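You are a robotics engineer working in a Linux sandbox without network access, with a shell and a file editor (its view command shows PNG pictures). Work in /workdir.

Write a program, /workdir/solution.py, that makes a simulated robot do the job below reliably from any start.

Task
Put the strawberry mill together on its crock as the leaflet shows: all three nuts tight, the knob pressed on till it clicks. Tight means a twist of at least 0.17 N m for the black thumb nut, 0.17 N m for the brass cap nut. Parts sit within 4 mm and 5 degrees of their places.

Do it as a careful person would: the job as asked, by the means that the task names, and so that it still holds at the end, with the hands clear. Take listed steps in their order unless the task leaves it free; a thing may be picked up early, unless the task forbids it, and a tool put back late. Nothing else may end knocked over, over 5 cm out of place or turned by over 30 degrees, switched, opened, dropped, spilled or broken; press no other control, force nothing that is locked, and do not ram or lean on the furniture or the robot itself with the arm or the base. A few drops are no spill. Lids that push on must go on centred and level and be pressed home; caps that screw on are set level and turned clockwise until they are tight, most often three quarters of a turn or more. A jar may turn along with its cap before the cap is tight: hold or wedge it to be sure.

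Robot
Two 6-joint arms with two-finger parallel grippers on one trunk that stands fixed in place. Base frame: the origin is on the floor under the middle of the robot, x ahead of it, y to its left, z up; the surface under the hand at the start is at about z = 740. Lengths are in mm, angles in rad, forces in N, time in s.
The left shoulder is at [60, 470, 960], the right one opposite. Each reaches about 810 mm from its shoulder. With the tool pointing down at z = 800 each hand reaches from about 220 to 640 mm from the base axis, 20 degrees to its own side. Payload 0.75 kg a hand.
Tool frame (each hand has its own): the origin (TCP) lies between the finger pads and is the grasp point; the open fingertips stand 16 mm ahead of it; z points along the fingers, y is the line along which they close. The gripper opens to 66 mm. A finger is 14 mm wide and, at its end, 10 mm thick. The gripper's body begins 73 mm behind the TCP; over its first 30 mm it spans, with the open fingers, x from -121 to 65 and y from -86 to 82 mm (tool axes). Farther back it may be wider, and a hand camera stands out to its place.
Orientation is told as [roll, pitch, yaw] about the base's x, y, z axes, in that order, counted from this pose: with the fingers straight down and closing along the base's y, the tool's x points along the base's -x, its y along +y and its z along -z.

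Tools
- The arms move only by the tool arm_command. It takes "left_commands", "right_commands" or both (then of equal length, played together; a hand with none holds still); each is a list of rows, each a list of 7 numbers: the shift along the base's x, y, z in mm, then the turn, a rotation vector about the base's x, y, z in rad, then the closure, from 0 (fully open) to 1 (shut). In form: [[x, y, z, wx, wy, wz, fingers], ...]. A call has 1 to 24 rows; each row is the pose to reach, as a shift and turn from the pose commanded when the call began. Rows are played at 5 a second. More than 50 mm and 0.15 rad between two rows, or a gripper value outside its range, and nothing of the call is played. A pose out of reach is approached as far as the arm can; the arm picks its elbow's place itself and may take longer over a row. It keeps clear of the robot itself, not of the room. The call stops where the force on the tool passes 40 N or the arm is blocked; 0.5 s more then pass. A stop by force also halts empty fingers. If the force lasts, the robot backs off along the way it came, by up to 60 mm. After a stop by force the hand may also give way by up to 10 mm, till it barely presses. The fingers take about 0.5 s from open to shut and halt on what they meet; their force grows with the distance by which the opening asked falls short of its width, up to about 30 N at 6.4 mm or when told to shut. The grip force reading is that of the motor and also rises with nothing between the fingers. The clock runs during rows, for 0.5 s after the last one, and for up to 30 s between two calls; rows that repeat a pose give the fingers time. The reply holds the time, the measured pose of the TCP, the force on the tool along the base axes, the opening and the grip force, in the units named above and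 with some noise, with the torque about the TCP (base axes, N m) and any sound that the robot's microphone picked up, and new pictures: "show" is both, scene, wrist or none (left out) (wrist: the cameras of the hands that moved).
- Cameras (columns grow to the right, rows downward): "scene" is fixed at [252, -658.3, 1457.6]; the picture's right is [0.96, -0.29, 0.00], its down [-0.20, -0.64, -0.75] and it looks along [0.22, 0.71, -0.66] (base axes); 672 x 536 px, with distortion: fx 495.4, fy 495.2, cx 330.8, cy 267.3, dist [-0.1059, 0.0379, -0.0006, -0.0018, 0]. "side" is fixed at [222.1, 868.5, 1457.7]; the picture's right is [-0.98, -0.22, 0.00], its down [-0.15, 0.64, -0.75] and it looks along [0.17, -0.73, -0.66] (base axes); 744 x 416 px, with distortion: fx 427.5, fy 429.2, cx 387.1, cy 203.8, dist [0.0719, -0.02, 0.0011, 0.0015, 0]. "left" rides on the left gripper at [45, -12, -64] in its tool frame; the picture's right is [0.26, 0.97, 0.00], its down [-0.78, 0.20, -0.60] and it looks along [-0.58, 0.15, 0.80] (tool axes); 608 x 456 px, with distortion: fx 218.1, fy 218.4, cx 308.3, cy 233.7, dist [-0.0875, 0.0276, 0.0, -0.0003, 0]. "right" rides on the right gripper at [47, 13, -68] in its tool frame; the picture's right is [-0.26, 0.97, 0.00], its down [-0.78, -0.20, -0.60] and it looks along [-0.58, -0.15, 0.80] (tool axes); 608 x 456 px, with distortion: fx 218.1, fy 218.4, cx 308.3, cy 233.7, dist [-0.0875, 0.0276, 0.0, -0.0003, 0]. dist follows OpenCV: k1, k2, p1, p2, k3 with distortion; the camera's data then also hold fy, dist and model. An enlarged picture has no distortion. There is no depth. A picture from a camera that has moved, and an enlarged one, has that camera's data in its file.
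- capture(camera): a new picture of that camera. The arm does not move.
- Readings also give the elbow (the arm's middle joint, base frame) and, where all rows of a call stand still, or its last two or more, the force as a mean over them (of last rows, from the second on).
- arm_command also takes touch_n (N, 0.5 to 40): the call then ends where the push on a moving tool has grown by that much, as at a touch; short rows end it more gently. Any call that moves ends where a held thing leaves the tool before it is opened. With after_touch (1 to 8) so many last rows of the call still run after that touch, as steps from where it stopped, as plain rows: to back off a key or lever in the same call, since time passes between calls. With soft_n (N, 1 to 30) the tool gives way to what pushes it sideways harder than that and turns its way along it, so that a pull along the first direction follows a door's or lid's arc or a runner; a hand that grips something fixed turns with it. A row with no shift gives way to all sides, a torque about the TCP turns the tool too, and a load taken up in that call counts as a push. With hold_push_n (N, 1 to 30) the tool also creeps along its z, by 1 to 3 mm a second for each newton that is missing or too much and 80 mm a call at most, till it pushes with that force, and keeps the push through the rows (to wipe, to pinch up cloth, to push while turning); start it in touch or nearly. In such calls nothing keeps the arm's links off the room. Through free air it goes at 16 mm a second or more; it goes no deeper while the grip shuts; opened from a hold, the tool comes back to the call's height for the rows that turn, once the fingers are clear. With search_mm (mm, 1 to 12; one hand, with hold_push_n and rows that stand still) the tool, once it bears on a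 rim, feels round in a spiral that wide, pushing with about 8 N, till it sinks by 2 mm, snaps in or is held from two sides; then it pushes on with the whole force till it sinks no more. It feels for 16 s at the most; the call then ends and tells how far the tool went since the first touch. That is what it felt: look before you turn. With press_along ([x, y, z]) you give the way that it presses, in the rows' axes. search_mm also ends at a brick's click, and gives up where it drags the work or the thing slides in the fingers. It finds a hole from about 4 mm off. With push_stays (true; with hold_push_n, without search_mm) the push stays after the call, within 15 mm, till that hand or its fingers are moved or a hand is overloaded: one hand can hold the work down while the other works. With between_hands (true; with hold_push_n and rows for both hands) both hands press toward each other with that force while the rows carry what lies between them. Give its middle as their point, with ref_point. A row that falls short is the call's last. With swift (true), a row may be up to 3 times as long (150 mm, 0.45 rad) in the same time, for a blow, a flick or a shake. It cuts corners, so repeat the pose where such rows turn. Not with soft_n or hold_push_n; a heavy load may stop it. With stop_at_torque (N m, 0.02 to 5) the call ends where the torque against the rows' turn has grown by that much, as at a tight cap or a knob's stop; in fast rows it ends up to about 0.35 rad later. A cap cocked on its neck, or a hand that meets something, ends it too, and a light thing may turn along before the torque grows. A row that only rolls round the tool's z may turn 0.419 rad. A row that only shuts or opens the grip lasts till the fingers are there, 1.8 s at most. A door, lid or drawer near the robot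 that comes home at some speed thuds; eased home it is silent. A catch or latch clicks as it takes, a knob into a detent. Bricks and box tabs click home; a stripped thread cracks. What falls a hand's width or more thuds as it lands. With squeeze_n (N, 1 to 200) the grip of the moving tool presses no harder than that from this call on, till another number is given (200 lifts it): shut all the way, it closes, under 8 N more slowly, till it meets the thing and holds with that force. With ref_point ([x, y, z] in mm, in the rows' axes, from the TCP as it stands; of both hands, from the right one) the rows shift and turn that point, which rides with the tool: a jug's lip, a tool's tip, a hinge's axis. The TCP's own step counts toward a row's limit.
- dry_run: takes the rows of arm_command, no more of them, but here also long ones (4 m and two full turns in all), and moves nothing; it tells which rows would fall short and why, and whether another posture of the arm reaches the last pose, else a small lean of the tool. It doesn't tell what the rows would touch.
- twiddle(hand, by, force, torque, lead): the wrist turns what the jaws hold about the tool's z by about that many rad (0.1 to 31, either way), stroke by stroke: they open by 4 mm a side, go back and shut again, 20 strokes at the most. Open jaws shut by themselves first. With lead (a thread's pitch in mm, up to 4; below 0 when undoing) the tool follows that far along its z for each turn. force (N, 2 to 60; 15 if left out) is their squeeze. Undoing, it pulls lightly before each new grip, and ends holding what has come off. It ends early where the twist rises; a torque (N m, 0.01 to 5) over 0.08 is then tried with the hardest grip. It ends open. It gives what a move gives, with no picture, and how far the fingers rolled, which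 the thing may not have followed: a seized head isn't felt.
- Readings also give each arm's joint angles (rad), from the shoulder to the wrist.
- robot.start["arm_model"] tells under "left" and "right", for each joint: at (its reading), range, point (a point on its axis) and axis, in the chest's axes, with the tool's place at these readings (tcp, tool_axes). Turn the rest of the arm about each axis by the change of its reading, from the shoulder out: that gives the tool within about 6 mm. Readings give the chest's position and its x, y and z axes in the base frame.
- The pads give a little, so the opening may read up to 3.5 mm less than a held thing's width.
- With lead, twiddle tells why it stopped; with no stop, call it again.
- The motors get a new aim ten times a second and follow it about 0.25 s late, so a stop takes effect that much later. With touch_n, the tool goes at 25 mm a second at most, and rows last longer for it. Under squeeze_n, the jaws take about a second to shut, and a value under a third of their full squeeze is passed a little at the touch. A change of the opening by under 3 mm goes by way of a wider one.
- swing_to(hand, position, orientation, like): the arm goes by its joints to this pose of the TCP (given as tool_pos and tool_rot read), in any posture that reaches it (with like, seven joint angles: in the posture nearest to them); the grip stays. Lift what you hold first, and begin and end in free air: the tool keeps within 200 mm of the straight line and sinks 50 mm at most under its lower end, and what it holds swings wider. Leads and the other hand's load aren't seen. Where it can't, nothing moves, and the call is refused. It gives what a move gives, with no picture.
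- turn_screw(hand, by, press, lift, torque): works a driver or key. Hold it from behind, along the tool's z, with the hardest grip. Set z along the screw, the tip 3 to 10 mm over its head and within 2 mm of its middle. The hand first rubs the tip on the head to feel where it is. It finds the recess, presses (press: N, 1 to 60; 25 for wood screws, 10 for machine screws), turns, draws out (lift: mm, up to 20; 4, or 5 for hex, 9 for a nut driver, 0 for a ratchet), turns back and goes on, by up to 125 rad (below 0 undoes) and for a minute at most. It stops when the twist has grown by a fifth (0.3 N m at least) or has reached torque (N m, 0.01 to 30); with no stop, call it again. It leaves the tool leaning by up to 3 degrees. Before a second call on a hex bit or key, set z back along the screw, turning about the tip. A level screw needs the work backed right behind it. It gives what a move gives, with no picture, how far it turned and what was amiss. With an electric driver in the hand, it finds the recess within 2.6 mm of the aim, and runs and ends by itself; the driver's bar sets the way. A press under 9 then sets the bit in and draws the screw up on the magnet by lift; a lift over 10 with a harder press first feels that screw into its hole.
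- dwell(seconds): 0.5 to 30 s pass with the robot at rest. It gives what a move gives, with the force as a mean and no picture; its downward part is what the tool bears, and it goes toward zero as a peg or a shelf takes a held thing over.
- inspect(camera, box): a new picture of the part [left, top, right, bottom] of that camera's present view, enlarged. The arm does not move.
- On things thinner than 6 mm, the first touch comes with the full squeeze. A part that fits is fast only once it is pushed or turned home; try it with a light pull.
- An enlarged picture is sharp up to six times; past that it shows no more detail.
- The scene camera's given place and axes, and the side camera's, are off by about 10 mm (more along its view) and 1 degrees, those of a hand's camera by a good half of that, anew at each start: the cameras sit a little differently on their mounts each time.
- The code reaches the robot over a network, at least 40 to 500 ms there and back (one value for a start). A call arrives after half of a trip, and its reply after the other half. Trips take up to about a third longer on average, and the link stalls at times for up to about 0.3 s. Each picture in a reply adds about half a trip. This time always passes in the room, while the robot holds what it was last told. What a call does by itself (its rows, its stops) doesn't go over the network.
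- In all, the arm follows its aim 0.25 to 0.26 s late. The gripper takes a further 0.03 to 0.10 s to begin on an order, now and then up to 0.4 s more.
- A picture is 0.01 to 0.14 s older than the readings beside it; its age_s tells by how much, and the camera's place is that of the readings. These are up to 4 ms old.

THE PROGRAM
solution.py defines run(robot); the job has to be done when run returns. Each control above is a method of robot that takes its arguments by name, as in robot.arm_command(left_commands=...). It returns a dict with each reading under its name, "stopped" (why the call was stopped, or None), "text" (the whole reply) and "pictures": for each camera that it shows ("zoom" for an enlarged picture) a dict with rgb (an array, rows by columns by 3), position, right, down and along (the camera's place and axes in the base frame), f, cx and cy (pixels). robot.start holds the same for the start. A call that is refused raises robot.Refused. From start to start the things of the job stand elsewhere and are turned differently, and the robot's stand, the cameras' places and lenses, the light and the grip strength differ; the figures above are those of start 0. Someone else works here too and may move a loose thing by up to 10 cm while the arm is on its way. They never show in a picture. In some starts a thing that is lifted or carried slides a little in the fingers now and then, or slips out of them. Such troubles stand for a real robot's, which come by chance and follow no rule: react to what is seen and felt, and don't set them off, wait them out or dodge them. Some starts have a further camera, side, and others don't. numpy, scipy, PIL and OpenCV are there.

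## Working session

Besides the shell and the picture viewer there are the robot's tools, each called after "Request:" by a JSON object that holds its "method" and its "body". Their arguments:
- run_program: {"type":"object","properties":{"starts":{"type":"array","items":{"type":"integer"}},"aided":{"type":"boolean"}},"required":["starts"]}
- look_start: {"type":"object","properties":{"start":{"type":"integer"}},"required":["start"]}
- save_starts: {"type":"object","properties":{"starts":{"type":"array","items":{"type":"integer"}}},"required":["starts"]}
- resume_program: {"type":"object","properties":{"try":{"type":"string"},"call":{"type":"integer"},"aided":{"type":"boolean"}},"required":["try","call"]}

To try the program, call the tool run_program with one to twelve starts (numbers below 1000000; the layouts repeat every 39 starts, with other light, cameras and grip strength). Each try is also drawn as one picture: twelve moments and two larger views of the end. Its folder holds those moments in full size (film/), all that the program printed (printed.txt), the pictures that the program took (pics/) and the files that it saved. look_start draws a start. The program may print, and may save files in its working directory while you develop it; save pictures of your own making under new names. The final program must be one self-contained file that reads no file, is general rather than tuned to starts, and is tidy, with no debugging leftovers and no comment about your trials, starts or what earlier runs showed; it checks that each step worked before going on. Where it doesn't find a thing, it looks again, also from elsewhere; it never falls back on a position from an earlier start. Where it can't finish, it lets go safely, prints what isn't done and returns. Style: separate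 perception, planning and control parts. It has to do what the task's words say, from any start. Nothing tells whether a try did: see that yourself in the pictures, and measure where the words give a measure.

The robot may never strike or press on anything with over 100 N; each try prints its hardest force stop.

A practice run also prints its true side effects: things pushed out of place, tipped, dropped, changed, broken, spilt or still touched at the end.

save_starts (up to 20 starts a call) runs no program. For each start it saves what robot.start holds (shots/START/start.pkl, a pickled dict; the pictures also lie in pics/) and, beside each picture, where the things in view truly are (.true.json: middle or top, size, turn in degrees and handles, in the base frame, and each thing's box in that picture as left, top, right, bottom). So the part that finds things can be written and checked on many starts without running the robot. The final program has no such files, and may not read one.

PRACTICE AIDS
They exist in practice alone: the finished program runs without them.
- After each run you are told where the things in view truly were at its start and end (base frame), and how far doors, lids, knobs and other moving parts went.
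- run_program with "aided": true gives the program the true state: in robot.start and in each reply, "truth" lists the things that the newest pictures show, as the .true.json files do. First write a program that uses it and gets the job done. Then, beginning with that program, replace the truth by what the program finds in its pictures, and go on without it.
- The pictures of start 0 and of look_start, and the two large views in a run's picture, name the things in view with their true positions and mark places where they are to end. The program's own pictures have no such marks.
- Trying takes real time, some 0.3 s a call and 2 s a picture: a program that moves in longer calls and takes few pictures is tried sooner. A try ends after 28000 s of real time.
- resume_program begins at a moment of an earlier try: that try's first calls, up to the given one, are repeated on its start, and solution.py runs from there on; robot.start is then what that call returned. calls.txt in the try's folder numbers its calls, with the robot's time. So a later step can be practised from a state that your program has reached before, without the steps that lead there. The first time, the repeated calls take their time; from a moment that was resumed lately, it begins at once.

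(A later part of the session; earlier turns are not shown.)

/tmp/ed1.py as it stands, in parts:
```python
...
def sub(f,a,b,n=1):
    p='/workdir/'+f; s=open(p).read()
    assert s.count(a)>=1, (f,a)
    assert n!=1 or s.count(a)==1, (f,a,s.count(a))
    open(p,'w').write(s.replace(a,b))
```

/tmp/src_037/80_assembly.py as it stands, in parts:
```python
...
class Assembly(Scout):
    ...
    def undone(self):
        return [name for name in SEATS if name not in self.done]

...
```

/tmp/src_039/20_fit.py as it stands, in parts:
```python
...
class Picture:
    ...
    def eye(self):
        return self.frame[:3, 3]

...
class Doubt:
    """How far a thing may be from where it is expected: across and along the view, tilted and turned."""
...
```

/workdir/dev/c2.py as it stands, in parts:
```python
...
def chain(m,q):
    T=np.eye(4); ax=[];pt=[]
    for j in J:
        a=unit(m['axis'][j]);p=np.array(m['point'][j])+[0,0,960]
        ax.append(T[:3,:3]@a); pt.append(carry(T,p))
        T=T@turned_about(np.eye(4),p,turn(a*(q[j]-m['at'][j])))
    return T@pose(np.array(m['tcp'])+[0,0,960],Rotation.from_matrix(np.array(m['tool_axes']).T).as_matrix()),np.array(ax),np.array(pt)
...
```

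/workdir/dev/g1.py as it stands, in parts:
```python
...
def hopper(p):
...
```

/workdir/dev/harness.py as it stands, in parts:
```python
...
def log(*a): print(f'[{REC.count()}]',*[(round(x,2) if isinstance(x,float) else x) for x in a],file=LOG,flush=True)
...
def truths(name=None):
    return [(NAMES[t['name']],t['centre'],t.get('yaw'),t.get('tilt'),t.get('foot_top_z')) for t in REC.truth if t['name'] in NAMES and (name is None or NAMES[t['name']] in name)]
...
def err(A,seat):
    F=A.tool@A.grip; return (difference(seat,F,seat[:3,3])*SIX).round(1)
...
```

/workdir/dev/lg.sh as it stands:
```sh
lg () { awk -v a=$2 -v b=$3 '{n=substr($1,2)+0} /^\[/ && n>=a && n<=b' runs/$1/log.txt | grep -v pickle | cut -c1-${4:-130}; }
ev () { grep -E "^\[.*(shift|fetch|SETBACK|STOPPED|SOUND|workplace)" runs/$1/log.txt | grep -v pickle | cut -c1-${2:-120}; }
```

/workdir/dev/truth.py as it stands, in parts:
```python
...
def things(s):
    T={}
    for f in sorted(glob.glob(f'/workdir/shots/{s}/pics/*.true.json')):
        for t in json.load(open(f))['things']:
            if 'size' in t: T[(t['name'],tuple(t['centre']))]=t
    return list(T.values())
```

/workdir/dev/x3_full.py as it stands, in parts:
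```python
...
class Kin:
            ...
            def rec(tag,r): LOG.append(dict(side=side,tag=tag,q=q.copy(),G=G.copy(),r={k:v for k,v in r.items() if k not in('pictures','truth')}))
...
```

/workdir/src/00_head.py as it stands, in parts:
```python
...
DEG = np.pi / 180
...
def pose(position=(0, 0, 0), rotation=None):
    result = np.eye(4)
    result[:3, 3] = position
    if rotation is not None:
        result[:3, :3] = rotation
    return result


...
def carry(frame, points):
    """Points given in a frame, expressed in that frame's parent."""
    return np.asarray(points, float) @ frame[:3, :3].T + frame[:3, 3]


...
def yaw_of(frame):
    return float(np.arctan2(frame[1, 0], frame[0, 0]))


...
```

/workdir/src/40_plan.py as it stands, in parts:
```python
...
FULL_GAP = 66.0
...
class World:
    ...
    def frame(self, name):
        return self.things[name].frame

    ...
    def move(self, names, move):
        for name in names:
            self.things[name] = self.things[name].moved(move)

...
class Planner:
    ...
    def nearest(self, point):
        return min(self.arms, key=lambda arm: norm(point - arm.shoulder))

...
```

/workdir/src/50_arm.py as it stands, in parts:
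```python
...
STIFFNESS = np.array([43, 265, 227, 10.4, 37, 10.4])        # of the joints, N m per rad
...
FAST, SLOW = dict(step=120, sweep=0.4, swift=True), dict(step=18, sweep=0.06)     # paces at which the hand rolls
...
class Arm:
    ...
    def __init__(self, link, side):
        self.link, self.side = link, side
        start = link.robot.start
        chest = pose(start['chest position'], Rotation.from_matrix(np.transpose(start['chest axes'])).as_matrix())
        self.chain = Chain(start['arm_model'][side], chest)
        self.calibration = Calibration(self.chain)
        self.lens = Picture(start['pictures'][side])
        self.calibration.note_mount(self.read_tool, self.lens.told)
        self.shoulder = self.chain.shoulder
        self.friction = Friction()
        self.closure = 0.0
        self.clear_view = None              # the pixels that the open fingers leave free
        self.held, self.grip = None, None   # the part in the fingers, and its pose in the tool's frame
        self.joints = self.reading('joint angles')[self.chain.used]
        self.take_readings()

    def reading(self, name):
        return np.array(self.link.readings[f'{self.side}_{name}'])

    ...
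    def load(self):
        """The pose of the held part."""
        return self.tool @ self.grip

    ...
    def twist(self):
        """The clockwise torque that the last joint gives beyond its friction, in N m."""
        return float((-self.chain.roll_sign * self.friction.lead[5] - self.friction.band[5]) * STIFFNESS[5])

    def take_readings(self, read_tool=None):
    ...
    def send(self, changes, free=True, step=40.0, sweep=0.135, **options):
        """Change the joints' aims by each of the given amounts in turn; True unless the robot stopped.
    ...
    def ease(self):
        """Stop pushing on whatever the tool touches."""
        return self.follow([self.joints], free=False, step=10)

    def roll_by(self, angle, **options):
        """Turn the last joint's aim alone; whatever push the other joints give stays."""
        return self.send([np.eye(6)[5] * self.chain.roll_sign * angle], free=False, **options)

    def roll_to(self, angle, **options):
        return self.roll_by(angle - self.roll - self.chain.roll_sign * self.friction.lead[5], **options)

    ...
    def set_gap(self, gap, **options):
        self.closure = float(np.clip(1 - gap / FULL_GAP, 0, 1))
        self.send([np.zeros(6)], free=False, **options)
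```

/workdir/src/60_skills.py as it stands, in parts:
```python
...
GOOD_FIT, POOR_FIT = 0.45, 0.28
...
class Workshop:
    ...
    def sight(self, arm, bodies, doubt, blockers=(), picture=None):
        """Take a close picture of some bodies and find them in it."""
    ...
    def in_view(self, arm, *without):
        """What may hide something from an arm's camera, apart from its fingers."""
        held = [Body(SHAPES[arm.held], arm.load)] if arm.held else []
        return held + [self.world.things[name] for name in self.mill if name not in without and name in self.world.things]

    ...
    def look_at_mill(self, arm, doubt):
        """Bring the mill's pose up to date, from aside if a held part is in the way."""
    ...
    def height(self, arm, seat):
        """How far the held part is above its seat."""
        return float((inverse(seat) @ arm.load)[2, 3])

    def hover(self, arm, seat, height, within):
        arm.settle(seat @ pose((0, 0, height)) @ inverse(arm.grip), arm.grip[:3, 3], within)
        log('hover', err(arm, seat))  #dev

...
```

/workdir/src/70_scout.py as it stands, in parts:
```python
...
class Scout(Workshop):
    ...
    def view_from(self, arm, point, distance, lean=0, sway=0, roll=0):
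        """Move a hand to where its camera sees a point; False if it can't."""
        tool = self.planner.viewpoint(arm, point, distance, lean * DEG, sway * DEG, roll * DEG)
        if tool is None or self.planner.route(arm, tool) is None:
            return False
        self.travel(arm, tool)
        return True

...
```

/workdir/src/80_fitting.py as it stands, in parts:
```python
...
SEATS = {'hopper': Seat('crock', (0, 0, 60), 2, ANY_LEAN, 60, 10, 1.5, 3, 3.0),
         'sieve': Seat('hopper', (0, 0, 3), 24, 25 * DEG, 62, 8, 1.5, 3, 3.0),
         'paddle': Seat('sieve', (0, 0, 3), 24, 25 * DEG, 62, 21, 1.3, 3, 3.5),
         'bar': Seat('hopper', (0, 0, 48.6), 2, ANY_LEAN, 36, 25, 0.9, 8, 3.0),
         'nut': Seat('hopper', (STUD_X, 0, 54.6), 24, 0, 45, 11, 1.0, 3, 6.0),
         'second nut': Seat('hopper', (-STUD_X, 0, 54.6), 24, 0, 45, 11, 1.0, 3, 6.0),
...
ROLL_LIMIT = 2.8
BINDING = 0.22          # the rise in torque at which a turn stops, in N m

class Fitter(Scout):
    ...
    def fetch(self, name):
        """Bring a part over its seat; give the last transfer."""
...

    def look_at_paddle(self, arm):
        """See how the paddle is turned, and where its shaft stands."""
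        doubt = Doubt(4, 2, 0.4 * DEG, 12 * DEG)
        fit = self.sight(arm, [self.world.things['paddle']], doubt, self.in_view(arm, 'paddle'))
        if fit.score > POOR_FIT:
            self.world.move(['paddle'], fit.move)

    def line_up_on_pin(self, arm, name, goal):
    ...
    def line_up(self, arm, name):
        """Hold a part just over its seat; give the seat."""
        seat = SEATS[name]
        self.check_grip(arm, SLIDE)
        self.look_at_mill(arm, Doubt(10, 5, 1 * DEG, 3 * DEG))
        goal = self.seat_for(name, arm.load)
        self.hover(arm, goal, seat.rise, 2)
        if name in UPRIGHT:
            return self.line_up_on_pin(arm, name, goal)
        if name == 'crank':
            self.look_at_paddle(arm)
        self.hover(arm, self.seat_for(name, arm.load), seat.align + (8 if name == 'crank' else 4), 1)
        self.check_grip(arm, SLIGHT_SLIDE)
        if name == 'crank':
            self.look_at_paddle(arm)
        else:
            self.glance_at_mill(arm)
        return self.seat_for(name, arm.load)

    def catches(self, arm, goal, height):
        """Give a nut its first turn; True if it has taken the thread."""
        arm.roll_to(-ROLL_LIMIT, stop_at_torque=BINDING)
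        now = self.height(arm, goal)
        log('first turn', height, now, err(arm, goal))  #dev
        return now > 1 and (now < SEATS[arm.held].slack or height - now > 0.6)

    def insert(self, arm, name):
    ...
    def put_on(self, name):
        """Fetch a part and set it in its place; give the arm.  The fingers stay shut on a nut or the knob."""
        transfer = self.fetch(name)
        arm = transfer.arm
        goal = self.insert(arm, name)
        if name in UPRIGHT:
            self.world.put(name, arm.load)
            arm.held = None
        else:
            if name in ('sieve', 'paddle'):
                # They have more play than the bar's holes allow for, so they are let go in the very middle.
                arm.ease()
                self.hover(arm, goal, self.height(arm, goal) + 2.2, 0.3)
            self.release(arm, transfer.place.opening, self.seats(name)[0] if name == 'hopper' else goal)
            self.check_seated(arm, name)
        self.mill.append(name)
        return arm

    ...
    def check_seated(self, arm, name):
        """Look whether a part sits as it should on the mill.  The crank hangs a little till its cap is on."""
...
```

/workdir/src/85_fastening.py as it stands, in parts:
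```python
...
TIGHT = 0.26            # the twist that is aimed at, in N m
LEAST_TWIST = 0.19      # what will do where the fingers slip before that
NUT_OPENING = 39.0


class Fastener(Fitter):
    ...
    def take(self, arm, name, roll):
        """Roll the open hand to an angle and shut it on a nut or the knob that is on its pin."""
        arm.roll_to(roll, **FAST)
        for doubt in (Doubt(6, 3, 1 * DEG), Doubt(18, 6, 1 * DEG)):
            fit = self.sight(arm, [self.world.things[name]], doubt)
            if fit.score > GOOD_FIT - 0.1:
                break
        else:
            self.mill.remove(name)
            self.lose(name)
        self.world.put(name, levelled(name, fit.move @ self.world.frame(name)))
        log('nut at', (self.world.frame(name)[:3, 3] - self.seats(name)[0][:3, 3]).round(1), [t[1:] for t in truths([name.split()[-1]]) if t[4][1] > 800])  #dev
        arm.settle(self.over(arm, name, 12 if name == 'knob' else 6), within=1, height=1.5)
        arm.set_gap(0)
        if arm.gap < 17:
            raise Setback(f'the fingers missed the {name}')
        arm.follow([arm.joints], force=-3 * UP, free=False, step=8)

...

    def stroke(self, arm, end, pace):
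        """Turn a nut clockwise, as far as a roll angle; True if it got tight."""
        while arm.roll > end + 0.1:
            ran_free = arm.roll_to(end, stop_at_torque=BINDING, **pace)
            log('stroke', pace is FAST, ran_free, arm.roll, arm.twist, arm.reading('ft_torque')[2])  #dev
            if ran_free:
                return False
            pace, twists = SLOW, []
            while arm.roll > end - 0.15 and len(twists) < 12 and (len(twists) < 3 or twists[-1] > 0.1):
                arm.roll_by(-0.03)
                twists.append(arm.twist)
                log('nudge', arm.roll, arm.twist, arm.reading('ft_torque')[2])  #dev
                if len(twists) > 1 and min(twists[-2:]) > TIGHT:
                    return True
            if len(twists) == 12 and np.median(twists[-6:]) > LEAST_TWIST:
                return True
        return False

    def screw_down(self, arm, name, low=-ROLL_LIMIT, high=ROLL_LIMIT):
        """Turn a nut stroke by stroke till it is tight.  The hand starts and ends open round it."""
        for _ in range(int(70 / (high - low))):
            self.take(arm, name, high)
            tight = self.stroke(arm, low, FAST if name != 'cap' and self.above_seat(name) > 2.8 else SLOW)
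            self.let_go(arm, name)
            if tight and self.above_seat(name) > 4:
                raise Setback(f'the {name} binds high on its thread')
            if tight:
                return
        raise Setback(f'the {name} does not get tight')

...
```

```bash
cd /workdir; cp -r src /tmp/src_040; cat > /tmp/e41.py <<'EOF'
exec(open('/tmp/ed1.py').read())
sub('src/50_arm.py','''        return float((-self.chain.roll_sign * self.friction.lead[5] - self.friction.band[5]) * STIFFNESS[5])
''','''        return float(self.reading('ft_torque')[2] - np.median(self.idle_torques))
''')
sub('src/50_arm.py','''        """The clockwise torque that the last joint gives beyond its friction, in N m."""''','''        """The clockwise torque that the upright hand gives beyond its wrist's friction, in N m."""''')
sub('src/50_arm.py','''        self.closure = 0.0
        self.clear_view''','''        self.idle_torques = [0.11]          # what rolling the open hand has taken, in N m
        self.closure = 0.0
        self.clear_view''')
sub('src/50_arm.py','''        return self.send([np.eye(6)[5] * self.chain.roll_sign * angle], free=False, **options)
''','''        done = self.send([np.eye(6)[5] * self.chain.roll_sign * angle], free=False, **options)
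        if done and self.closure < 1 and abs(angle) > 1:
            self.idle_torques.append(abs(self.reading('ft_torque')[2]))
        return done
''')
s=open('src/85_fastening.py').read()
a=s.index('    def stroke('); b=s.index('    def screw_down(')
s=s[:a]+'''    def wring(self, arm, end):
        """Turn a nut that binds on by small steps, up to a roll angle; True if the twist shows it to be tight."""
        twists = []
        while arm.roll > end and (len(twists) < 3 or twists[-1] > 0.1):
            arm.roll_by(-0.03)
            twists.append(arm.twist)
            log('nudge', arm.roll, arm.twist, arm.reading('ft_torque')[2])  #dev
            if len(twists) > 1 and min(twists[-2:]) > TIGHT:
                return True
            if len(twists) == 10:
                return np.median(twists[-6:]) > LEAST_TWIST
        return False

    def stroke(self, arm, end, pace):
        """Turn a nut clockwise, as far as a roll angle; True if it got tight.

        Slow strokes go in short legs, so that a tight nut cannot take the crock far round with it.
        """
        legs = 1 if pace is FAST else int((arm.roll - end) / 0.6) + 1
        for aim in np.linspace(arm.roll, end, legs + 1)[1:]:
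            ran_free = arm.roll_to(aim, stop_at_torque=BINDING, **pace)
            log('stroke', pace is FAST, ran_free, arm.roll, arm.twist, arm.reading('ft_torque')[2])  #dev
            if arm.gap < NUT_WIDTH:
                break
            if (not ran_free or arm.twist > BINDING) and self.wring(arm, end - 0.15):
                return True
        return False

'''+s[b:]
s=s.replace("NUT_OPENING = 39.0\n","NUT_OPENING = 39.0\nNUT_WIDTH = 17.0        # the least opening that the fingers read on a nut or the knob\n").replace("if arm.gap < 17:","if arm.gap < NUT_WIDTH:")
open('src/85_fastening.py','w').write(s)
sub('src/80_fitting.py',"BINDING = 0.22 ","BINDING = 0.15 ")
sub('src/80_fitting.py','''    def look_at_paddle(self, arm):
        """See how the paddle is turned, and where its shaft stands."""
        doubt = Doubt(4, 2, 0.4 * DEG, 12 * DEG)
        fit = self.sight(arm, [self.world.things['paddle']], doubt, self.in_view(arm, 'paddle'))
        if fit.score > POOR_FIT:
            self.world.move(['paddle'], fit.move)
''','''    def look_at_paddle(self, arm, yaw_doubt=4 * DEG):
        """See how the paddle is turned, and where its shaft stands as seen from here."""
        doubt = Doubt(4, 0.8, 0.4 * DEG, yaw_doubt)
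        fit = self.sight(arm, [self.world.things['paddle']], doubt, self.in_view(arm, 'paddle'))
        if fit.score > POOR_FIT:
            self.world.move(['paddle'], fit.move)

    def centre_paddle(self, *along):
        """Forget where the paddle was seen from nearby: the bar holds it in the middle of the hopper."""
        middle = carry(self.world.frame('hopper'), np.add(SEATS['sieve'].offset, SEATS['paddle'].offset))
        self.world.move(['paddle', *along], pose(middle - self.world.frame('paddle')[:3, 3]))

    def find_flats(self):
        """See how the paddle's hexagon is turned before the crank comes to hide it."""
        shaft = carry(self.world.frame('paddle'), SEATS['crank'].offset)
        arm = self.planner.nearest(shaft)
        arm.set_gap(FULL_GAP)
        if self.view_from(arm, shaft, 85, 5):
            self.look_at_mill(arm, Doubt(10, 5, 1 * DEG, 3 * DEG))
            self.centre_paddle()
            self.look_at_paddle(arm, np.pi)
            log('flats', yaw_of(self.world.frame('paddle')) / DEG, truths(['paddle']))  #dev
''')
sub('src/80_fitting.py','''        if name == 'crank':
            self.look_at_paddle(arm)
        self.hover(arm, self.seat_for''','''        if name == 'crank':
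            self.centre_paddle()
            self.look_at_paddle(arm)
        self.hover(arm, self.seat_for''')
sub('src/80_fitting.py','''        """Give a nut its first turn; True if it has taken the thread."""
        arm.roll_to(-ROLL_LIMIT, stop_at_torque=BINDING)
        now = self.height(arm, goal)
        log('first turn', height, now, err(arm, goal))  #dev
        return now > 1 and (now < SEATS[arm.held].slack or height - now > 0.6)
''','''        """Give a nut its first turn; True if it has taken the thread.  If not, the turn is undone."""
        start = arm.roll
        arm.roll_to(-ROLL_LIMIT, stop_at_torque=BINDING)
        now = self.height(arm, goal)
        log('first turn', height, now, err(arm, goal))  #dev
        if height - now > 0.6 or 1 < now < SEATS[arm.held].slack:
            return True
        arm.ease()
        arm.roll_to(start + 0.1)
        return False
''')
sub('src/80_fitting.py','''        transfer = self.fetch(name)
        arm = transfer.arm
        goal''','''        if name == 'crank':
            self.find_flats()
        transfer = self.fetch(name)
        arm = transfer.arm
        goal''')
sub('src/80_fitting.py','''            self.check_seated(arm, name)
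''','''            if name == 'crank':
                self.centre_paddle(name)
            self.check_seated(arm, name)
''')
EOF
python /tmp/e41.py; cat /tmp/ed1.py; dev/build.sh dev/harness.py dev/main.py; python - <<'EOF'
import pickle
R=pickle.load(open('/workdir/runs/040_start12/rec.pkl','rb'))
print([ (j['range']) for j in R[0][2]['arm_model']['left']['joints']] if 'joints' in R[0][2]['arm_model']['left'] else R[0][2]['arm_model']['left'].keys())
EOF
```

```text
import re
def sub(f,a,b,n=1):
    p='/workdir/'+f; s=open(p).read()
    assert s.count(a)>=1, (f,a)
    assert n!=1 or s.count(a)==1, (f,a,s.count(a))
    open(p,'w').write(s.replace(a,b))
2974 solution.py
dict_keys(['at', 'range', 'point', 'axis', 'slides', 'tcp', 'tool_axes'])
```

Request:
{"method": "run_program", "body": {"starts": [23,24,25,26,27,39,42,44,46,53,16,22], "aided": true}}

```text
start 23: the program ran to its end; ended at 1836 s after 1031 calls; force stops 0; side effects: none; picture: runs/041_start23/film.png
truly, at the start (base frame, mm): stoneware crock middle [517.0, 172.0, 795.0], turned 28.0 degrees; mill hopper middle [581.0, 495.0, 775.0], turned 5.0 degrees; sieve disc middle [412.0, 511.0, 754.0], turned 84.0 degrees; mill paddle middle [401.0, 400.0, 777.0], turned -96.0 degrees; red bridge bar middle [505.0, -155.0, 759.0], turned 0.0 degrees; mill crank middle [371.0, -371.0, 753.0], turned 35.0 degrees; black thumb nut middle [679.0, -287.0, 747.0], turned -31.0 degrees; black thumb nut middle [440.0, -343.0, 747.0], turned 3.0 degrees; brass cap nut middle [363.0, -264.0, 752.0], turned 121.0 degrees; red crank knob middle [373.0, -179.0, 761.0], turned 168.0 degrees; yellow crank tray middle [505.0, -205.0, 748.0], turned -90.0 degrees
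truly, at the end (base frame, mm): stoneware crock middle [391.0, 202.0, 795.0], turned -1.0 degrees; mill hopper middle [389.0, 202.0, 831.0], turned -1.0 degrees; sieve disc middle [389.0, 203.0, 813.0], turned 28.0 degrees; mill paddle middle [389.0, 203.0, 840.0], turned 123.0 degrees; red bridge bar middle [389.0, 203.0, 852.0], turned 179.0 degrees; mill crank middle [360.0, 203.0, 869.0], turned 179.0 degrees; black thumb nut middle [303.0, 204.0, 862.0], turned -160.0 degrees; black thumb nut middle [475.0, 200.0, 862.0], turned 107.0 degrees; brass cap nut middle [388.0, 203.0, 874.0], turned 15.0 degrees; red crank knob middle [332.0, 204.0, 881.0], turned 38.0 degrees; yellow hopper tray middle [491.0, 448.0, 749.0], turned -96.0 degrees; yellow crank tray middle [505.0, -205.0, 748.0], turned -90.0 degrees
A setback on the way to the crank: the crank is not where it was.
undone [] 1836.1

start 24: the program ran to its end; ended at 1591 s after 958 calls; force stops 0; side effects: none; picture: runs/041_start24/film.png
truly, at the start (base frame, mm): stoneware crock middle [480.0, 36.0, 795.0], turned 11.0 degrees; mill hopper middle [622.0, 348.0, 775.0], turned -74.0 degrees; sieve disc middle [464.0, 335.0, 754.0], turned 102.0 degrees; mill paddle middle [487.0, 225.0, 777.0], turned -78.0 degrees; red bridge bar middle [555.0, -305.0, 759.0], turned 0.0 degrees; mill crank middle [627.0, -57.0, 753.0], turned 85.0 degrees; black thumb nut middle [609.0, -514.0, 747.0], turned 144.0 degrees; black thumb nut middle [585.0, -205.0, 747.0], turned 128.0 degrees; brass cap nut middle [400.0, -158.0, 748.0], turned 29.0 degrees; red crank knob middle [476.0, -140.0, 757.0], turned -50.0 degrees; yellow hopper tray middle [558.0, 298.0, 749.0], turned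 -78.0 degrees
truly, at the end (base frame, mm): stoneware crock middle [402.0, -142.0, 795.0], turned -19.0 degrees; mill hopper middle [404.0, -144.0, 831.0], turned 161.0 degrees; sieve disc middle [404.0, -144.0, 813.0], turned 109.0 degrees; mill paddle middle [403.0, -143.0, 840.0], turned -11.0 degrees; red bridge bar middle [403.0, -143.0, 852.0], turned -19.0 degrees; mill crank middle [376.0, -136.0, 870.0], turned 165.0 degrees; black thumb nut middle [322.0, -115.0, 862.0], turned -51.0 degrees; black thumb nut middle [485.0, -172.0, 862.0], turned -178.0 degrees; brass cap nut middle [402.0, -143.0, 874.0], turned -72.0 degrees; red crank knob middle [348.0, -129.0, 881.0], turned 133.0 degrees; yellow crank tray middle [555.0, -355.0, 748.0], turned -90.0 degrees; yellow hopper tray middle [556.0, 300.0, 749.0], turned -79.0 degrees
undone [] 1590.5

start 25: the program ran to its end; ended at 1598 s after 961 calls; force stops 0; side effects: none; picture: runs/041_start25/film.png
truly, at the start (base frame, mm): stoneware crock middle [559.0, -9.0, 795.0], turned -8.0 degrees; mill hopper middle [574.0, 315.0, 775.0], turned -88.0 degrees; sieve disc middle [393.0, 380.0, 754.0], turned 110.0 degrees; mill paddle middle [367.0, 90.0, 773.0], turned 171.0 degrees; red bridge bar middle [505.0, -255.0, 759.0], turned 0.0 degrees; mill crank middle [410.0, -437.0, 764.0], turned 72.0 degrees; black thumb nut middle [559.0, -152.0, 747.0], turned 157.0 degrees; black thumb nut middle [322.0, -268.0, 747.0], turned -171.0 degrees; brass cap nut middle [407.0, -97.0, 748.0], turned -139.0 degrees; red crank knob middle [444.0, -155.0, 757.0], turned 63.0 degrees; yellow hopper tray middle [504.0, 313.0, 749.0], turned -88.0 degrees; yellow crank tray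 middle [505.0, -305.0, 748.0], turned -90.0 degrees
truly, at the end (base frame, mm): stoneware crock middle [378.0, -100.0, 795.0], turned -18.0 degrees; mill hopper middle [380.0, -100.0, 831.0], turned 162.0 degrees; sieve disc middle [380.0, -100.0, 813.0], turned -74.0 degrees; mill paddle middle [379.0, -100.0, 840.0], turned -87.0 degrees; red bridge bar middle [380.0, -100.0, 852.0], turned -18.0 degrees; mill crank middle [354.0, -87.0, 869.0], turned 153.0 degrees; black thumb nut middle [299.0, -74.0, 862.0], turned 41.0 degrees; black thumb nut middle [462.0, -127.0, 862.0], turned -2.0 degrees; brass cap nut middle [378.0, -100.0, 874.0], turned 51.0 degrees; red crank knob middle [328.0, -74.0, 881.0], turned 173.0 degrees; yellow hopper tray middle [504.0, 313.0, 749.0], turned -88.0 degrees; yellow crank tray middle [505.0, -305.0, 748.0], turned -90.0 degrees
undone [] 1598.2

start 26: the program ran to its end; ended at 1678 s after 1045 calls; force stops 0; side effects: none; picture: runs/041_start26/film.png
truly, at the start (base frame, mm): stoneware crock middle [529.0, 15.0, 795.0], turned 2.0 degrees; mill hopper middle [597.0, 398.0, 775.0], turned -115.0 degrees; sieve disc middle [404.0, 431.0, 754.0], turned 172.0 degrees; mill paddle middle [426.0, 316.0, 777.0], turned -87.0 degrees; red bridge bar middle [505.0, -255.0, 759.0], turned 0.0 degrees; mill crank middle [359.0, -397.0, 765.0], turned -116.0 degrees; black thumb nut middle [390.0, 1.0, 747.0], turned -157.0 degrees; black thumb nut middle [501.0, -391.0, 751.0], turned -2.0 degrees; brass cap nut middle [464.0, -152.0, 748.0], turned -11.0 degrees; red crank knob middle [438.0, -464.0, 757.0], turned 126.0 degrees; yellow crank tray middle [505.0, -305.0, 748.0], turned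 -90.0 degrees
truly, at the end (base frame, mm): stoneware crock middle [387.0, 155.0, 795.0], turned 10.0 degrees; mill hopper middle [390.0, 155.0, 831.0], turned -170.0 degrees; sieve disc middle [391.0, 156.0, 813.0], turned 95.0 degrees; mill paddle middle [390.0, 156.0, 840.0], turned -105.0 degrees; red bridge bar middle [390.0, 155.0, 852.0], turned -170.0 degrees; mill crank middle [363.0, 148.0, 869.0], turned -166.0 degrees; black thumb nut middle [305.0, 141.0, 862.0], turned -116.0 degrees; black thumb nut middle [474.0, 170.0, 862.0], turned -11.0 degrees; brass cap nut middle [389.0, 155.0, 874.0], turned 81.0 degrees; red crank knob middle [334.0, 141.0, 881.0], turned -16.0 degrees; yellow hopper tray middle [508.0, 377.0, 749.0], turned -87.0 degrees; yellow crank tray middle [505.0, -305.0, 748.0], turned -90.0 degrees
A setback on the way to the second nut: the hand cannot get to its place.
undone [] 1678.4

start 27: the program ran to its end; ended at 1645 s after 888 calls; force stops 0; side effects: none; picture: runs/041_start27/film.png
truly, at the start (base frame, mm): stoneware crock middle [396.0, -44.0, 795.0], turned 143.0 degrees; mill hopper middle [511.0, 340.0, 775.0], turned -77.0 degrees; sieve disc middle [357.0, 365.0, 754.0], turned 89.0 degrees; mill paddle middle [316.0, 240.0, 778.0], turned -111.0 degrees; red bridge bar middle [455.0, -255.0, 759.0], turned 0.0 degrees; mill crank middle [620.0, -81.0, 753.0], turned 83.0 degrees; black thumb nut middle [465.0, -210.0, 751.0], turned 64.0 degrees; black thumb nut middle [429.0, -371.0, 751.0], turned 56.0 degrees; brass cap nut middle [577.0, -374.0, 752.0], turned -20.0 degrees; red crank knob middle [426.0, -468.0, 757.0], turned 32.0 degrees; yellow crank tray middle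 [455.0, -305.0, 748.0], turned -90.0 degrees; yellow hopper tray middle [441.0, 309.0, 749.0], turned -91.0 degrees
truly, at the end (base frame, mm): stoneware crock middle [337.0, -91.0, 795.0], turned 163.0 degrees; mill hopper middle [338.0, -92.0, 831.0], turned 163.0 degrees; sieve disc middle [339.0, -92.0, 813.0], turned -65.0 degrees; mill paddle middle [339.0, -92.0, 839.0], turned 115.0 degrees; red bridge bar middle [338.0, -92.0, 852.0], turned -18.0 degrees; mill crank middle [620.0, -81.0, 753.0], turned 83.0 degrees; black thumb nut middle [466.0, -214.0, 756.0], turned -4.0 degrees; black thumb nut middle [420.0, -118.0, 862.0], turned -125.0 degrees; brass cap nut middle [577.0, -372.0, 752.0], turned -20.0 degrees; red crank knob middle [426.0, -468.0, 757.0], turned 32.0 degrees; yellow hopper tray middle [441.0, 309.0, 749.0], turned -91.0 degrees; yellow crank tray middle [456.0, -303.0, 748.0], turned -90.0 degrees
A setback on the way to the second nut: the second nut is not where it was.
A setback on the way to the second nut: the second nut is not to be found.
A setback on the way to the second nut: the second nut is not to be found.
A setback on the way to the second nut: the second nut is not to be found.
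A setback on the way to the second nut: the second nut is not to be found.
A setback on the way to the second nut: the second nut is not to be found.
A setback on the way to the second nut: the second nut is not to be found.
The mill is not finished. Not in place or not fast: second nut, crank, cap, knob.
undone ['second nut', 'crank', 'cap', 'knob'] 1644.4

start 39: the program ran to its end; ended at 1747 s after 1093 calls; force stops 0; side effects: none; picture: runs/041_start39/film.png
truly, at the start (base frame, mm): stoneware crock middle [507.0, 45.0, 795.0], turned 165.0 degrees; mill hopper middle [552.0, 467.0, 775.0], turned -95.0 degrees; sieve disc middle [369.0, 451.0, 754.0], turned 96.0 degrees; mill paddle middle [322.0, 53.0, 773.0], turned -3.0 degrees; red bridge bar middle [434.0, -213.0, 759.0], turned -1.0 degrees; mill crank middle [425.0, -318.0, 757.0], turned -93.0 degrees; black thumb nut middle [345.0, -103.0, 747.0], turned -62.0 degrees; black thumb nut middle [404.0, -167.0, 751.0], turned 153.0 degrees; brass cap nut middle [337.0, -21.0, 748.0], turned 6.0 degrees; red crank knob middle [462.0, -93.0, 757.0], turned -96.0 degrees; yellow hopper tray middle [459.0, 405.0, 749.0], turned -84.0 degrees; yellow crank tray middle [433.0, -263.0, 748.0], turned -91.0 degrees
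truly, at the end (base frame, mm): stoneware crock middle [415.0, 193.0, 795.0], turned -166.0 degrees; mill hopper middle [413.0, 192.0, 831.0], turned -166.0 degrees; sieve disc middle [413.0, 192.0, 813.0], turned 23.0 degrees; mill paddle middle [413.0, 192.0, 840.0], turned -42.0 degrees; red bridge bar middle [413.0, 191.0, 852.0], turned 14.0 degrees; mill crank middle [385.0, 185.0, 869.0], turned -166.0 degrees; black thumb nut middle [496.0, 213.0, 862.0], turned 123.0 degrees; black thumb nut middle [329.0, 172.0, 862.0], turned -54.0 degrees; brass cap nut middle [412.0, 191.0, 874.0], turned 48.0 degrees; red crank knob middle [357.0, 177.0, 881.0], turned 139.0 degrees; yellow hopper tray middle [459.0, 405.0, 749.0], turned -84.0 degrees; yellow crank tray middle [434.0, -262.0, 748.0], turned -91.0 degrees
A setback on the way to the second nut: the hand cannot get to its place.
A setback on the way to the second nut: the hand cannot get to its place.
A setback on the way to the second nut: the hand cannot get to its place.
A setback on the way to the crank: the crank is not where it was.
undone [] 1747.1

start 42: the program ran to its end; ended at 673 s after 390 calls; force stops 0; side effects: none; picture: runs/041_start42/film.png
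truly, at the start (base frame, mm): stoneware crock middle [402.0, -48.0, 795.0], turned 46.0 degrees; mill hopper middle [502.0, 350.0, 775.0], turned -91.0 degrees; sieve disc middle [348.0, 408.0, 754.0], turned 89.0 degrees; mill paddle middle [444.0, 152.0, 773.0], turned 88.0 degrees; red bridge bar middle [455.0, -255.0, 759.0], turned 0.0 degrees; mill crank middle [473.0, -213.0, 764.0], turned 1.0 degrees; black thumb nut middle [498.0, -462.0, 747.0], turned 139.0 degrees; black thumb nut middle [324.0, -240.0, 751.0], turned 155.0 degrees; brass cap nut middle [639.0, -236.0, 748.0], turned 140.0 degrees; red crank knob middle [642.0, -453.0, 757.0], turned -43.0 degrees; yellow crank tray middle [455.0, -305.0, 748.0], turned -90.0 degrees; yellow hopper tray middle [432.0, 352.0, 749.0], turned -91.0 degrees
truly, at the end (base frame, mm): stoneware crock middle [326.0, -93.0, 795.0], turned -15.0 degrees; mill hopper middle [324.0, -93.0, 831.0], turned 165.0 degrees; sieve disc middle [323.0, -94.0, 813.0], turned 176.0 degrees; mill paddle middle [323.0, -94.0, 839.0], turned 118.0 degrees; red bridge bar middle [455.0, -255.0, 759.0], turned 0.0 degrees; mill crank middle [471.0, -213.0, 764.0], turned 0.0 degrees; black thumb nut middle [498.0, -462.0, 747.0], turned 139.0 degrees; black thumb nut middle [324.0, -239.0, 751.0], turned 155.0 degrees; brass cap nut middle [639.0, -236.0, 748.0], turned 140.0 degrees; red crank knob middle [642.0, -453.0, 757.0], turned -43.0 degrees; yellow hopper tray middle [432.0, 352.0, 749.0], turned -91.0 degrees; yellow crank tray middle [455.0, -305.0, 748.0], turned -90.0 degrees
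A setback on the way to the bar: the hand cannot get to its place.
A setback on the way to the bar: the hand cannot get to its place.
A setback on the way to the bar: the hand cannot get to its place.
A setback on the way to the bar: the hand cannot get to its place.
A setback on the way to the bar: the hand cannot get to its place.
A setback on the way to the bar: the fingers do not get round the bar.
A setback on the way to the bar: the fingers do not get round the bar.
The mill is not finished. Not in place or not fast: bar, nut, second nut, crank, cap, knob.
undone ['bar', 'nut', 'second nut', 'crank', 'cap', 'knob'] 673.0

start 44: the program ran to its end; ended at 701 s after 360 calls; force stops 0; side effects: none; picture: runs/041_start44/film.png
truly, at the start (base frame, mm): stoneware crock middle [421.0, 132.0, 795.0], turned 130.0 degrees; mill hopper middle [523.0, 465.0, 775.0], turned -101.0 degrees; sieve disc middle [381.0, 548.0, 754.0], turned 79.0 degrees; mill paddle middle [324.0, 443.0, 777.0], turned -125.0 degrees; red bridge bar middle [458.0, -166.0, 759.0], turned 1.0 degrees; mill crank middle [566.0, -295.0, 769.0], turned 36.0 degrees; black thumb nut middle [426.0, -46.0, 747.0], turned -4.0 degrees; black thumb nut middle [516.0, -318.0, 751.0], turned 8.0 degrees; brass cap nut middle [314.0, -366.0, 748.0], turned -17.0 degrees; red crank knob middle [319.0, -63.0, 757.0], turned 91.0 degrees; yellow crank tray middle [459.0, -216.0, 748.0], turned -90.0 degrees
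truly, at the end (base frame, mm): stoneware crock middle [360.0, 200.0, 795.0], turned 130.0 degrees; mill hopper middle [362.0, 200.0, 831.0], turned -50.0 degrees; sieve disc middle [362.0, 201.0, 813.0], turned 33.0 degrees; mill paddle middle [362.0, 201.0, 839.0], turned -139.0 degrees; red bridge bar middle [362.0, 200.0, 852.0], turned 131.0 degrees; mill crank middle [586.0, -290.0, 767.0], turned 41.0 degrees; black thumb nut middle [426.0, -46.0, 747.0], turned -4.0 degrees; black thumb nut middle [530.0, -313.0, 751.0], turned 9.0 degrees; brass cap nut middle [314.0, -366.0, 748.0], turned -17.0 degrees; red crank knob middle [319.0, -63.0, 757.0], turned 91.0 degrees; yellow hopper tray middle [454.0, 478.0, 749.0], turned -101.0 degrees; yellow crank tray middle [470.0, -212.0, 748.0], turned -89.0 degrees
A setback on the way to the nut: the hand cannot get to its place.
A setback on the way to the nut: the hand cannot get to its place.
A setback on the way to the nut: the hand cannot get to its place.
A setback on the way to the nut: the hand cannot get to its place.
A setback on the way to the nut: the hand cannot get to its place.
A setback on the way to the nut: no hand can bring the nut to the mill.
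A setback on the way to the nut: no hand can bring the nut to the mill.
The mill is not finished. Not in place or not fast: nut, second nut, crank, cap, knob.
undone ['nut', 'second nut', 'crank', 'cap', 'knob'] 700.4

start 46: the program ran to its end; ended at 1673 s after 1015 calls; force stops 0; side effects: none; picture: runs/041_start46/film.png
truly, at the start (base frame, mm): stoneware crock middle [472.0, 14.0, 795.0], turned 94.0 degrees; mill hopper middle [660.0, 385.0, 775.0], turned 10.0 degrees; sieve disc middle [472.0, 438.0, 754.0], turned 93.0 degrees; mill paddle middle [406.0, 203.0, 773.0], turned 114.0 degrees; red bridge bar middle [555.0, -205.0, 759.0], turned 0.0 degrees; mill crank middle [640.0, 36.0, 753.0], turned 135.0 degrees; black thumb nut middle [565.0, -293.0, 751.0], turned 118.0 degrees; black thumb nut middle [585.0, -9.0, 747.0], turned 146.0 degrees; brass cap nut middle [367.0, -217.0, 748.0], turned 120.0 degrees; red crank knob middle [413.0, -417.0, 757.0], turned -19.0 degrees; yellow crank tray middle [555.0, -255.0, 748.0], turned -90.0 degrees
truly, at the end (base frame, mm): stoneware crock middle [409.0, 167.0, 795.0], turned 10.0 degrees; mill hopper middle [411.0, 167.0, 831.0], turned 10.0 degrees; sieve disc middle [412.0, 167.0, 813.0], turned 19.0 degrees; mill paddle middle [411.0, 166.0, 840.0], turned 134.0 degrees; red bridge bar middle [412.0, 166.0, 852.0], turned 10.0 degrees; mill crank middle [383.0, 161.0, 869.0], turned -170.0 degrees; black thumb nut middle [496.0, 182.0, 862.0], turned -9.0 degrees; black thumb nut middle [326.0, 153.0, 862.0], turned -147.0 degrees; brass cap nut middle [410.0, 166.0, 874.0], turned -176.0 degrees; red crank knob middle [355.0, 157.0, 881.0], turned -177.0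 degrees; yellow hopper tray middle [560.0, 388.0, 749.0], turned -87.0 degrees; yellow crank tray middle [555.0, -255.0, 748.0], turned -90.0 degrees
undone [] 1673.3

start 53: the program ran to its end; ended at 1588 s after 970 calls; force stops 0; side effects: none; picture: runs/041_start53/film.png
truly, at the start (base frame, mm): stoneware crock middle [556.0, -97.0, 795.0], turned 0.0 degrees; mill hopper middle [640.0, 313.0, 775.0], turned 150.0 degrees; sieve disc middle [437.0, 307.0, 754.0], turned -122.0 degrees; mill paddle middle [416.0, 92.0, 773.0], turned -134.0 degrees; red bridge bar middle [555.0, -305.0, 759.0], turned 0.0 degrees; mill crank middle [474.0, -370.0, 757.0], turned -83.0 degrees; black thumb nut middle [562.0, -405.0, 751.0], turned -120.0 degrees; black thumb nut middle [694.0, -126.0, 747.0], turned 9.0 degrees; brass cap nut middle [485.0, -519.0, 748.0], turned -62.0 degrees; red crank knob middle [746.0, -375.0, 757.0], turned 162.0 degrees; yellow hopper tray middle [548.0, 292.0, 749.0], turned -90.0 degrees; yellow crank tray middle [555.0, -355.0, 748.0], turned -90.0 degrees
truly, at the end (base frame, mm): stoneware crock middle [413.0, -154.0, 795.0], turned -19.0 degrees; mill hopper middle [415.0, -156.0, 831.0], turned 161.0 degrees; sieve disc middle [414.0, -157.0, 813.0], turned -8.0 degrees; mill paddle middle [413.0, -157.0, 840.0], turned -141.0 degrees; red bridge bar middle [413.0, -156.0, 852.0], turned -19.0 degrees; mill crank middle [386.0, -148.0, 869.0], turned 162.0 degrees; black thumb nut middle [496.0, -184.0, 862.0], turned 68.0 degrees; black thumb nut middle [334.0, -128.0, 862.0], turned -56.0 degrees; brass cap nut middle [412.0, -156.0, 874.0], turned 29.0 degrees; red crank knob middle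 [359.0, -139.0, 881.0], turned 172.0 degrees; yellow crank tray middle [555.0, -355.0, 748.0], turned -90.0 degrees; yellow hopper tray middle [547.0, 292.0, 749.0], turned -90.0 degrees
undone [] 1588.2

start 16: the program ran to its end; ended at 1689 s after 1060 calls; force stops 0; side effects: none; picture: runs/041_start16/film.png
truly, at the start (base frame, mm): stoneware crock middle [608.0, -47.0, 795.0], turned -167.0 degrees; mill hopper middle [626.0, 288.0, 775.0], turned -88.0 degrees; sieve disc middle [452.0, 300.0, 754.0], turned 86.0 degrees; mill paddle middle [445.0, 189.0, 777.0], turned -94.0 degrees; red bridge bar middle [555.0, -305.0, 759.0], turned 0.0 degrees; mill crank middle [403.0, -499.0, 753.0], turned 149.0 degrees; black thumb nut middle [472.0, -424.0, 751.0], turned 62.0 degrees; black thumb nut middle [471.0, -530.0, 747.0], turned 163.0 degrees; brass cap nut middle [683.0, -394.0, 752.0], turned -101.0 degrees; red crank knob middle [420.0, -196.0, 757.0], turned -115.0 degrees; yellow crank tray middle [555.0, -355.0, 748.0], turned -90.0 degrees; yellow hopper tray middle [534.0, 240.0, 749.0], turned -94.0 degrees
truly, at the end (base frame, mm): stoneware crock middle [407.0, -147.0, 795.0], turned 167.0 degrees; mill hopper middle [408.0, -148.0, 831.0], turned 167.0 degrees; sieve disc middle [407.0, -149.0, 813.0], turned 135.0 degrees; mill paddle middle [407.0, -149.0, 840.0], turned -21.0 degrees; red bridge bar middle [407.0, -149.0, 852.0], turned -13.0 degrees; mill crank middle [381.0, -139.0, 870.0], turned 158.0 degrees; black thumb nut middle [324.0, -129.0, 862.0], turned -113.0 degrees; black thumb nut middle [492.0, -168.0, 862.0], turned -23.0 degrees; brass cap nut middle [406.0, -148.0, 874.0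], turned 54.0 degrees; red crank knob middle [354.0, -128.0, 881.0], turned 96.0 degrees; yellow crank tray middle [555.0, -355.0, 748.0], turned -90.0 degrees; yellow hopper tray middle [531.0, 242.0, 749.0], turned -94.0 degrees
A setback on the way to the sieve: the sieve is not where it was.
A setback on the way to the nut: the nut sits askew in the fingers.
A setback on the way to the crank: the crank slipped out of the fingers.
undone [] 1689.4

start 22: the program ran to its end; ended at 875 s after 514 calls; force stops 0; side effects: none; picture: runs/041_start22/film.png
truly, at the start (base frame, mm): stoneware crock middle [458.0, 56.0, 795.0], turned -56.0 degrees; mill hopper middle [526.0, 429.0, 775.0], turned -85.0 degrees; sieve disc middle [367.0, 472.0, 754.0], turned 95.0 degrees; mill paddle middle [376.0, 360.0, 777.0], turned -85.0 degrees; red bridge bar middle [441.0, -173.0, 759.0], turned -4.0 degrees; mill crank middle [408.0, -253.0, 763.0], turned 108.0 degrees; black thumb nut middle [506.0, -234.0, 751.0], turned 128.0 degrees; black thumb nut middle [394.0, -403.0, 747.0], turned -118.0 degrees; brass cap nut middle [554.0, -129.0, 752.0], turned -2.0 degrees; red crank knob middle [471.0, -394.0, 757.0], turned 16.0 degrees; yellow crank tray middle [437.0, -223.0, 748.0], turned -94.0 degrees; yellow hopper tray middle [456.0, 424.0, 749.0], turned -85.0 degrees
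truly, at the end (base frame, mm): stoneware crock middle [336.0, 183.0, 795.0], turned -56.0 degrees; mill hopper middle [337.0, 183.0, 831.0], turned -22.0 degrees; sieve disc middle [367.0, 472.0, 754.0], turned 95.0 degrees; mill paddle middle [376.0, 360.0, 777.0], turned -85.0 degrees; red bridge bar middle [441.0, -173.0, 759.0], turned -4.0 degrees; mill crank middle [408.0, -253.0, 763.0], turned 108.0 degrees; black thumb nut middle [506.0, -234.0, 751.0], turned 128.0 degrees; black thumb nut middle [394.0, -403.0, 747.0], turned -118.0 degrees; brass cap nut middle [554.0, -129.0, 752.0], turned -2.0 degrees; red crank knob middle [471.0, -394.0, 757.0], turned 16.0 degrees; yellow hopper tray middle [456.0, 424.0, 749.0], turned -85.0 degrees; yellow crank tray middle [437.0, -223.0, 748.0], turned -94.0 degrees
A setback on the way to the hopper: the crock is not where it was.
A setback on the way to the hopper: the hopper slipped out of the fingers.
A setback on the way to the hopper: the hopper is not to be found.
A setback on the way to the hopper: the hopper is not to be found.
A setback on the way to the hopper: the hopper is not to be found.
A setback on the way to the hopper: the hopper is not to be found.
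A setback on the way to the hopper: the hopper is not to be found.
The mill is not finished. Not in place or not fast: hopper, sieve, paddle, bar, nut, second nut, crank, cap, knob.
undone ['hopper', 'sieve', 'paddle', 'bar', 'nut', 'second nut', 'crank', 'cap', 'knob'] 875.0
```

```bash
cd /workdir; source dev/lg.sh; ev 041_start42; lg 041_start42 275 390 140 | head -70
```

```text
[113] workplace [330. -92.] -13.91 0.57 now 5.27 0.06
[137] workplace [328.63 -90.48] -14.4 0.06 now 0.06 0.06
[137] fetch hopper left 0.31 12.0 27.8 27.8
[187] fetch sieve left 0.85 24.0 33 33
[231] fetch paddle left 0.75 24.0 34 34
[278] fetch bar right 0.17 0.0 48 48
[287] SETBACK bar the hand cannot get to its place 
[290] fetch bar right 0.51 0.0 48 48
[303] SETBACK bar the hand cannot get to its place 
[306] fetch bar right 0.56 -24.0 48 48
[316] SETBACK bar the hand cannot get to its place 
[319] fetch bar right 1.12 24.0 48 48
[335] SETBACK bar the hand cannot get to its place 
[338] fetch bar right 1.17 0.0 48 48
[347] SETBACK bar the hand cannot get to its place 
[350] fetch bar right 1.33 -24.0 48 48
[365] SETBACK bar the fingers do not get round the bar 
[368] fetch bar right 1.36 24.0 48 48
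[386] SETBACK bar the fingers do not get round the bar 
[278] locate hopper 0.54 400 [-0.3 -0.6 -0.3  0.   0.2 -0.1] 0.25
[278] locate paddle 0.57 400 [-0.6 -0.4  0.4 -0.1  0.2 -1.8] 0.89
[278] seated paddle 0.54 0.57 [-0.05  0.84  0.38] 0.26 -1.82 [('paddle', [323.0, -94.0, 839.0], 118.0, 0, [806.0, 873.0])]
[278] checkpoint pad t 494.0 cpu 63 MB 266 20:24
[278] fetch bar right 0.17 0.0 48 48
[282] locate bar 0.69 400 [-0.6 -0.6 -0.   0.3  0.   0. ] 0.14
[284] at 14 [ 0.7 -0.  -0.3  0.4 -0.6  0.1]
[285] locate bar 0.73 400 [-0.  -0.1 -0.2  0.2 -0.   0. ] 0.18
[287] SETBACK bar the hand cannot get to its place 
[290] fetch bar right 0.51 0.0 48 48
[294] locate bar 0.7 400 [ 0.6  0.9  0.3  0.5 -0.2 -0. ] 0.17
[296] at 14 [-0.7 -0.5  1.9 -0.7  0.4 -0.1]
[297] locate bar 0.69 400 [ 0.1  0.   0.2 -0.1 -0.2  0. ] 0.14
[303] SETBACK bar the hand cannot get to its place 
[306] fetch bar right 0.56 -24.0 48 48
[310] locate bar 0.69 400 [-0.8 -0.7 -0.4 -0.3 -0.2 -0.1] 0.13
[312] at 14 [ 0.3  0.2  1.3 -0.7 -0.1  0.3]
[313] locate bar 0.68 400 [-0.1  0.1 -0.1 -0.1 -0.1  0. ] 0.17
[316] SETBACK bar the hand cannot get to its place 
[319] fetch bar right 1.12 24.0 48 48
[323] locate bar 0.66 400 [ 0.5  0.4  0.1  0.2 -0.4  0.1] 0.15
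[326] at 14 [-0.6 -0.4  2.5 -0.5  0.5  0. ]
[327] locate bar 0.59 400 [ 0.3  0.1 -0.  -0.  -0.3 -0. ] 0.18
[335] SETBACK bar the hand cannot get to its place 
[338] fetch bar right 1.17 0.0 48 48
[342] locate bar 0.71 400 [-0.1 -0.3  0.1  0.1  0.   0. ] 0.19
[345] at 14 [-0.  -0.2 -1.9 -0.7 -0.3 -0.5]
[346] locate bar 0.72 400 [-0.2  0.1 -0.3  0.2  0.   0. ] 0.16
[347] SETBACK bar the hand cannot get to its place 
[350] fetch bar right 1.33 -24.0 48 48
[355] locate bar 0.73 400 [ 1.3  0.6  0.6  0.   0.  -0.2] 0.14
[356] at 14 [ 0.2 -0.4  2.1 -0.   0.   0.2]
[357] locate bar 0.72 400 [-0.6  0.1  0.   0.  -0.3  0. ] 0.13
[365] at 0 [-1.8 -1.3 -2.8 -0.4  0.4  0. ]
[365] SETBACK bar the fingers do not get round the bar 
[368] fetch bar right 1.36 24.0 48 48
[373] locate bar 0.68 400 [-0.1 -0.8 -0.2  0.1  0.2  0.1] 0.23
[377] at 14 [ 0.7  0.5  0.9  0.2 -0.2  0.5]
[378] locate bar 0.67 400 [-0.  -0.  -0.3  0.1  0.1  0. ] 0.2
[386] at 0 [-1.8 -1.3 -2.5 -0.3  0.5 -0.2]
[386] SETBACK bar the fingers do not get round the bar 
```

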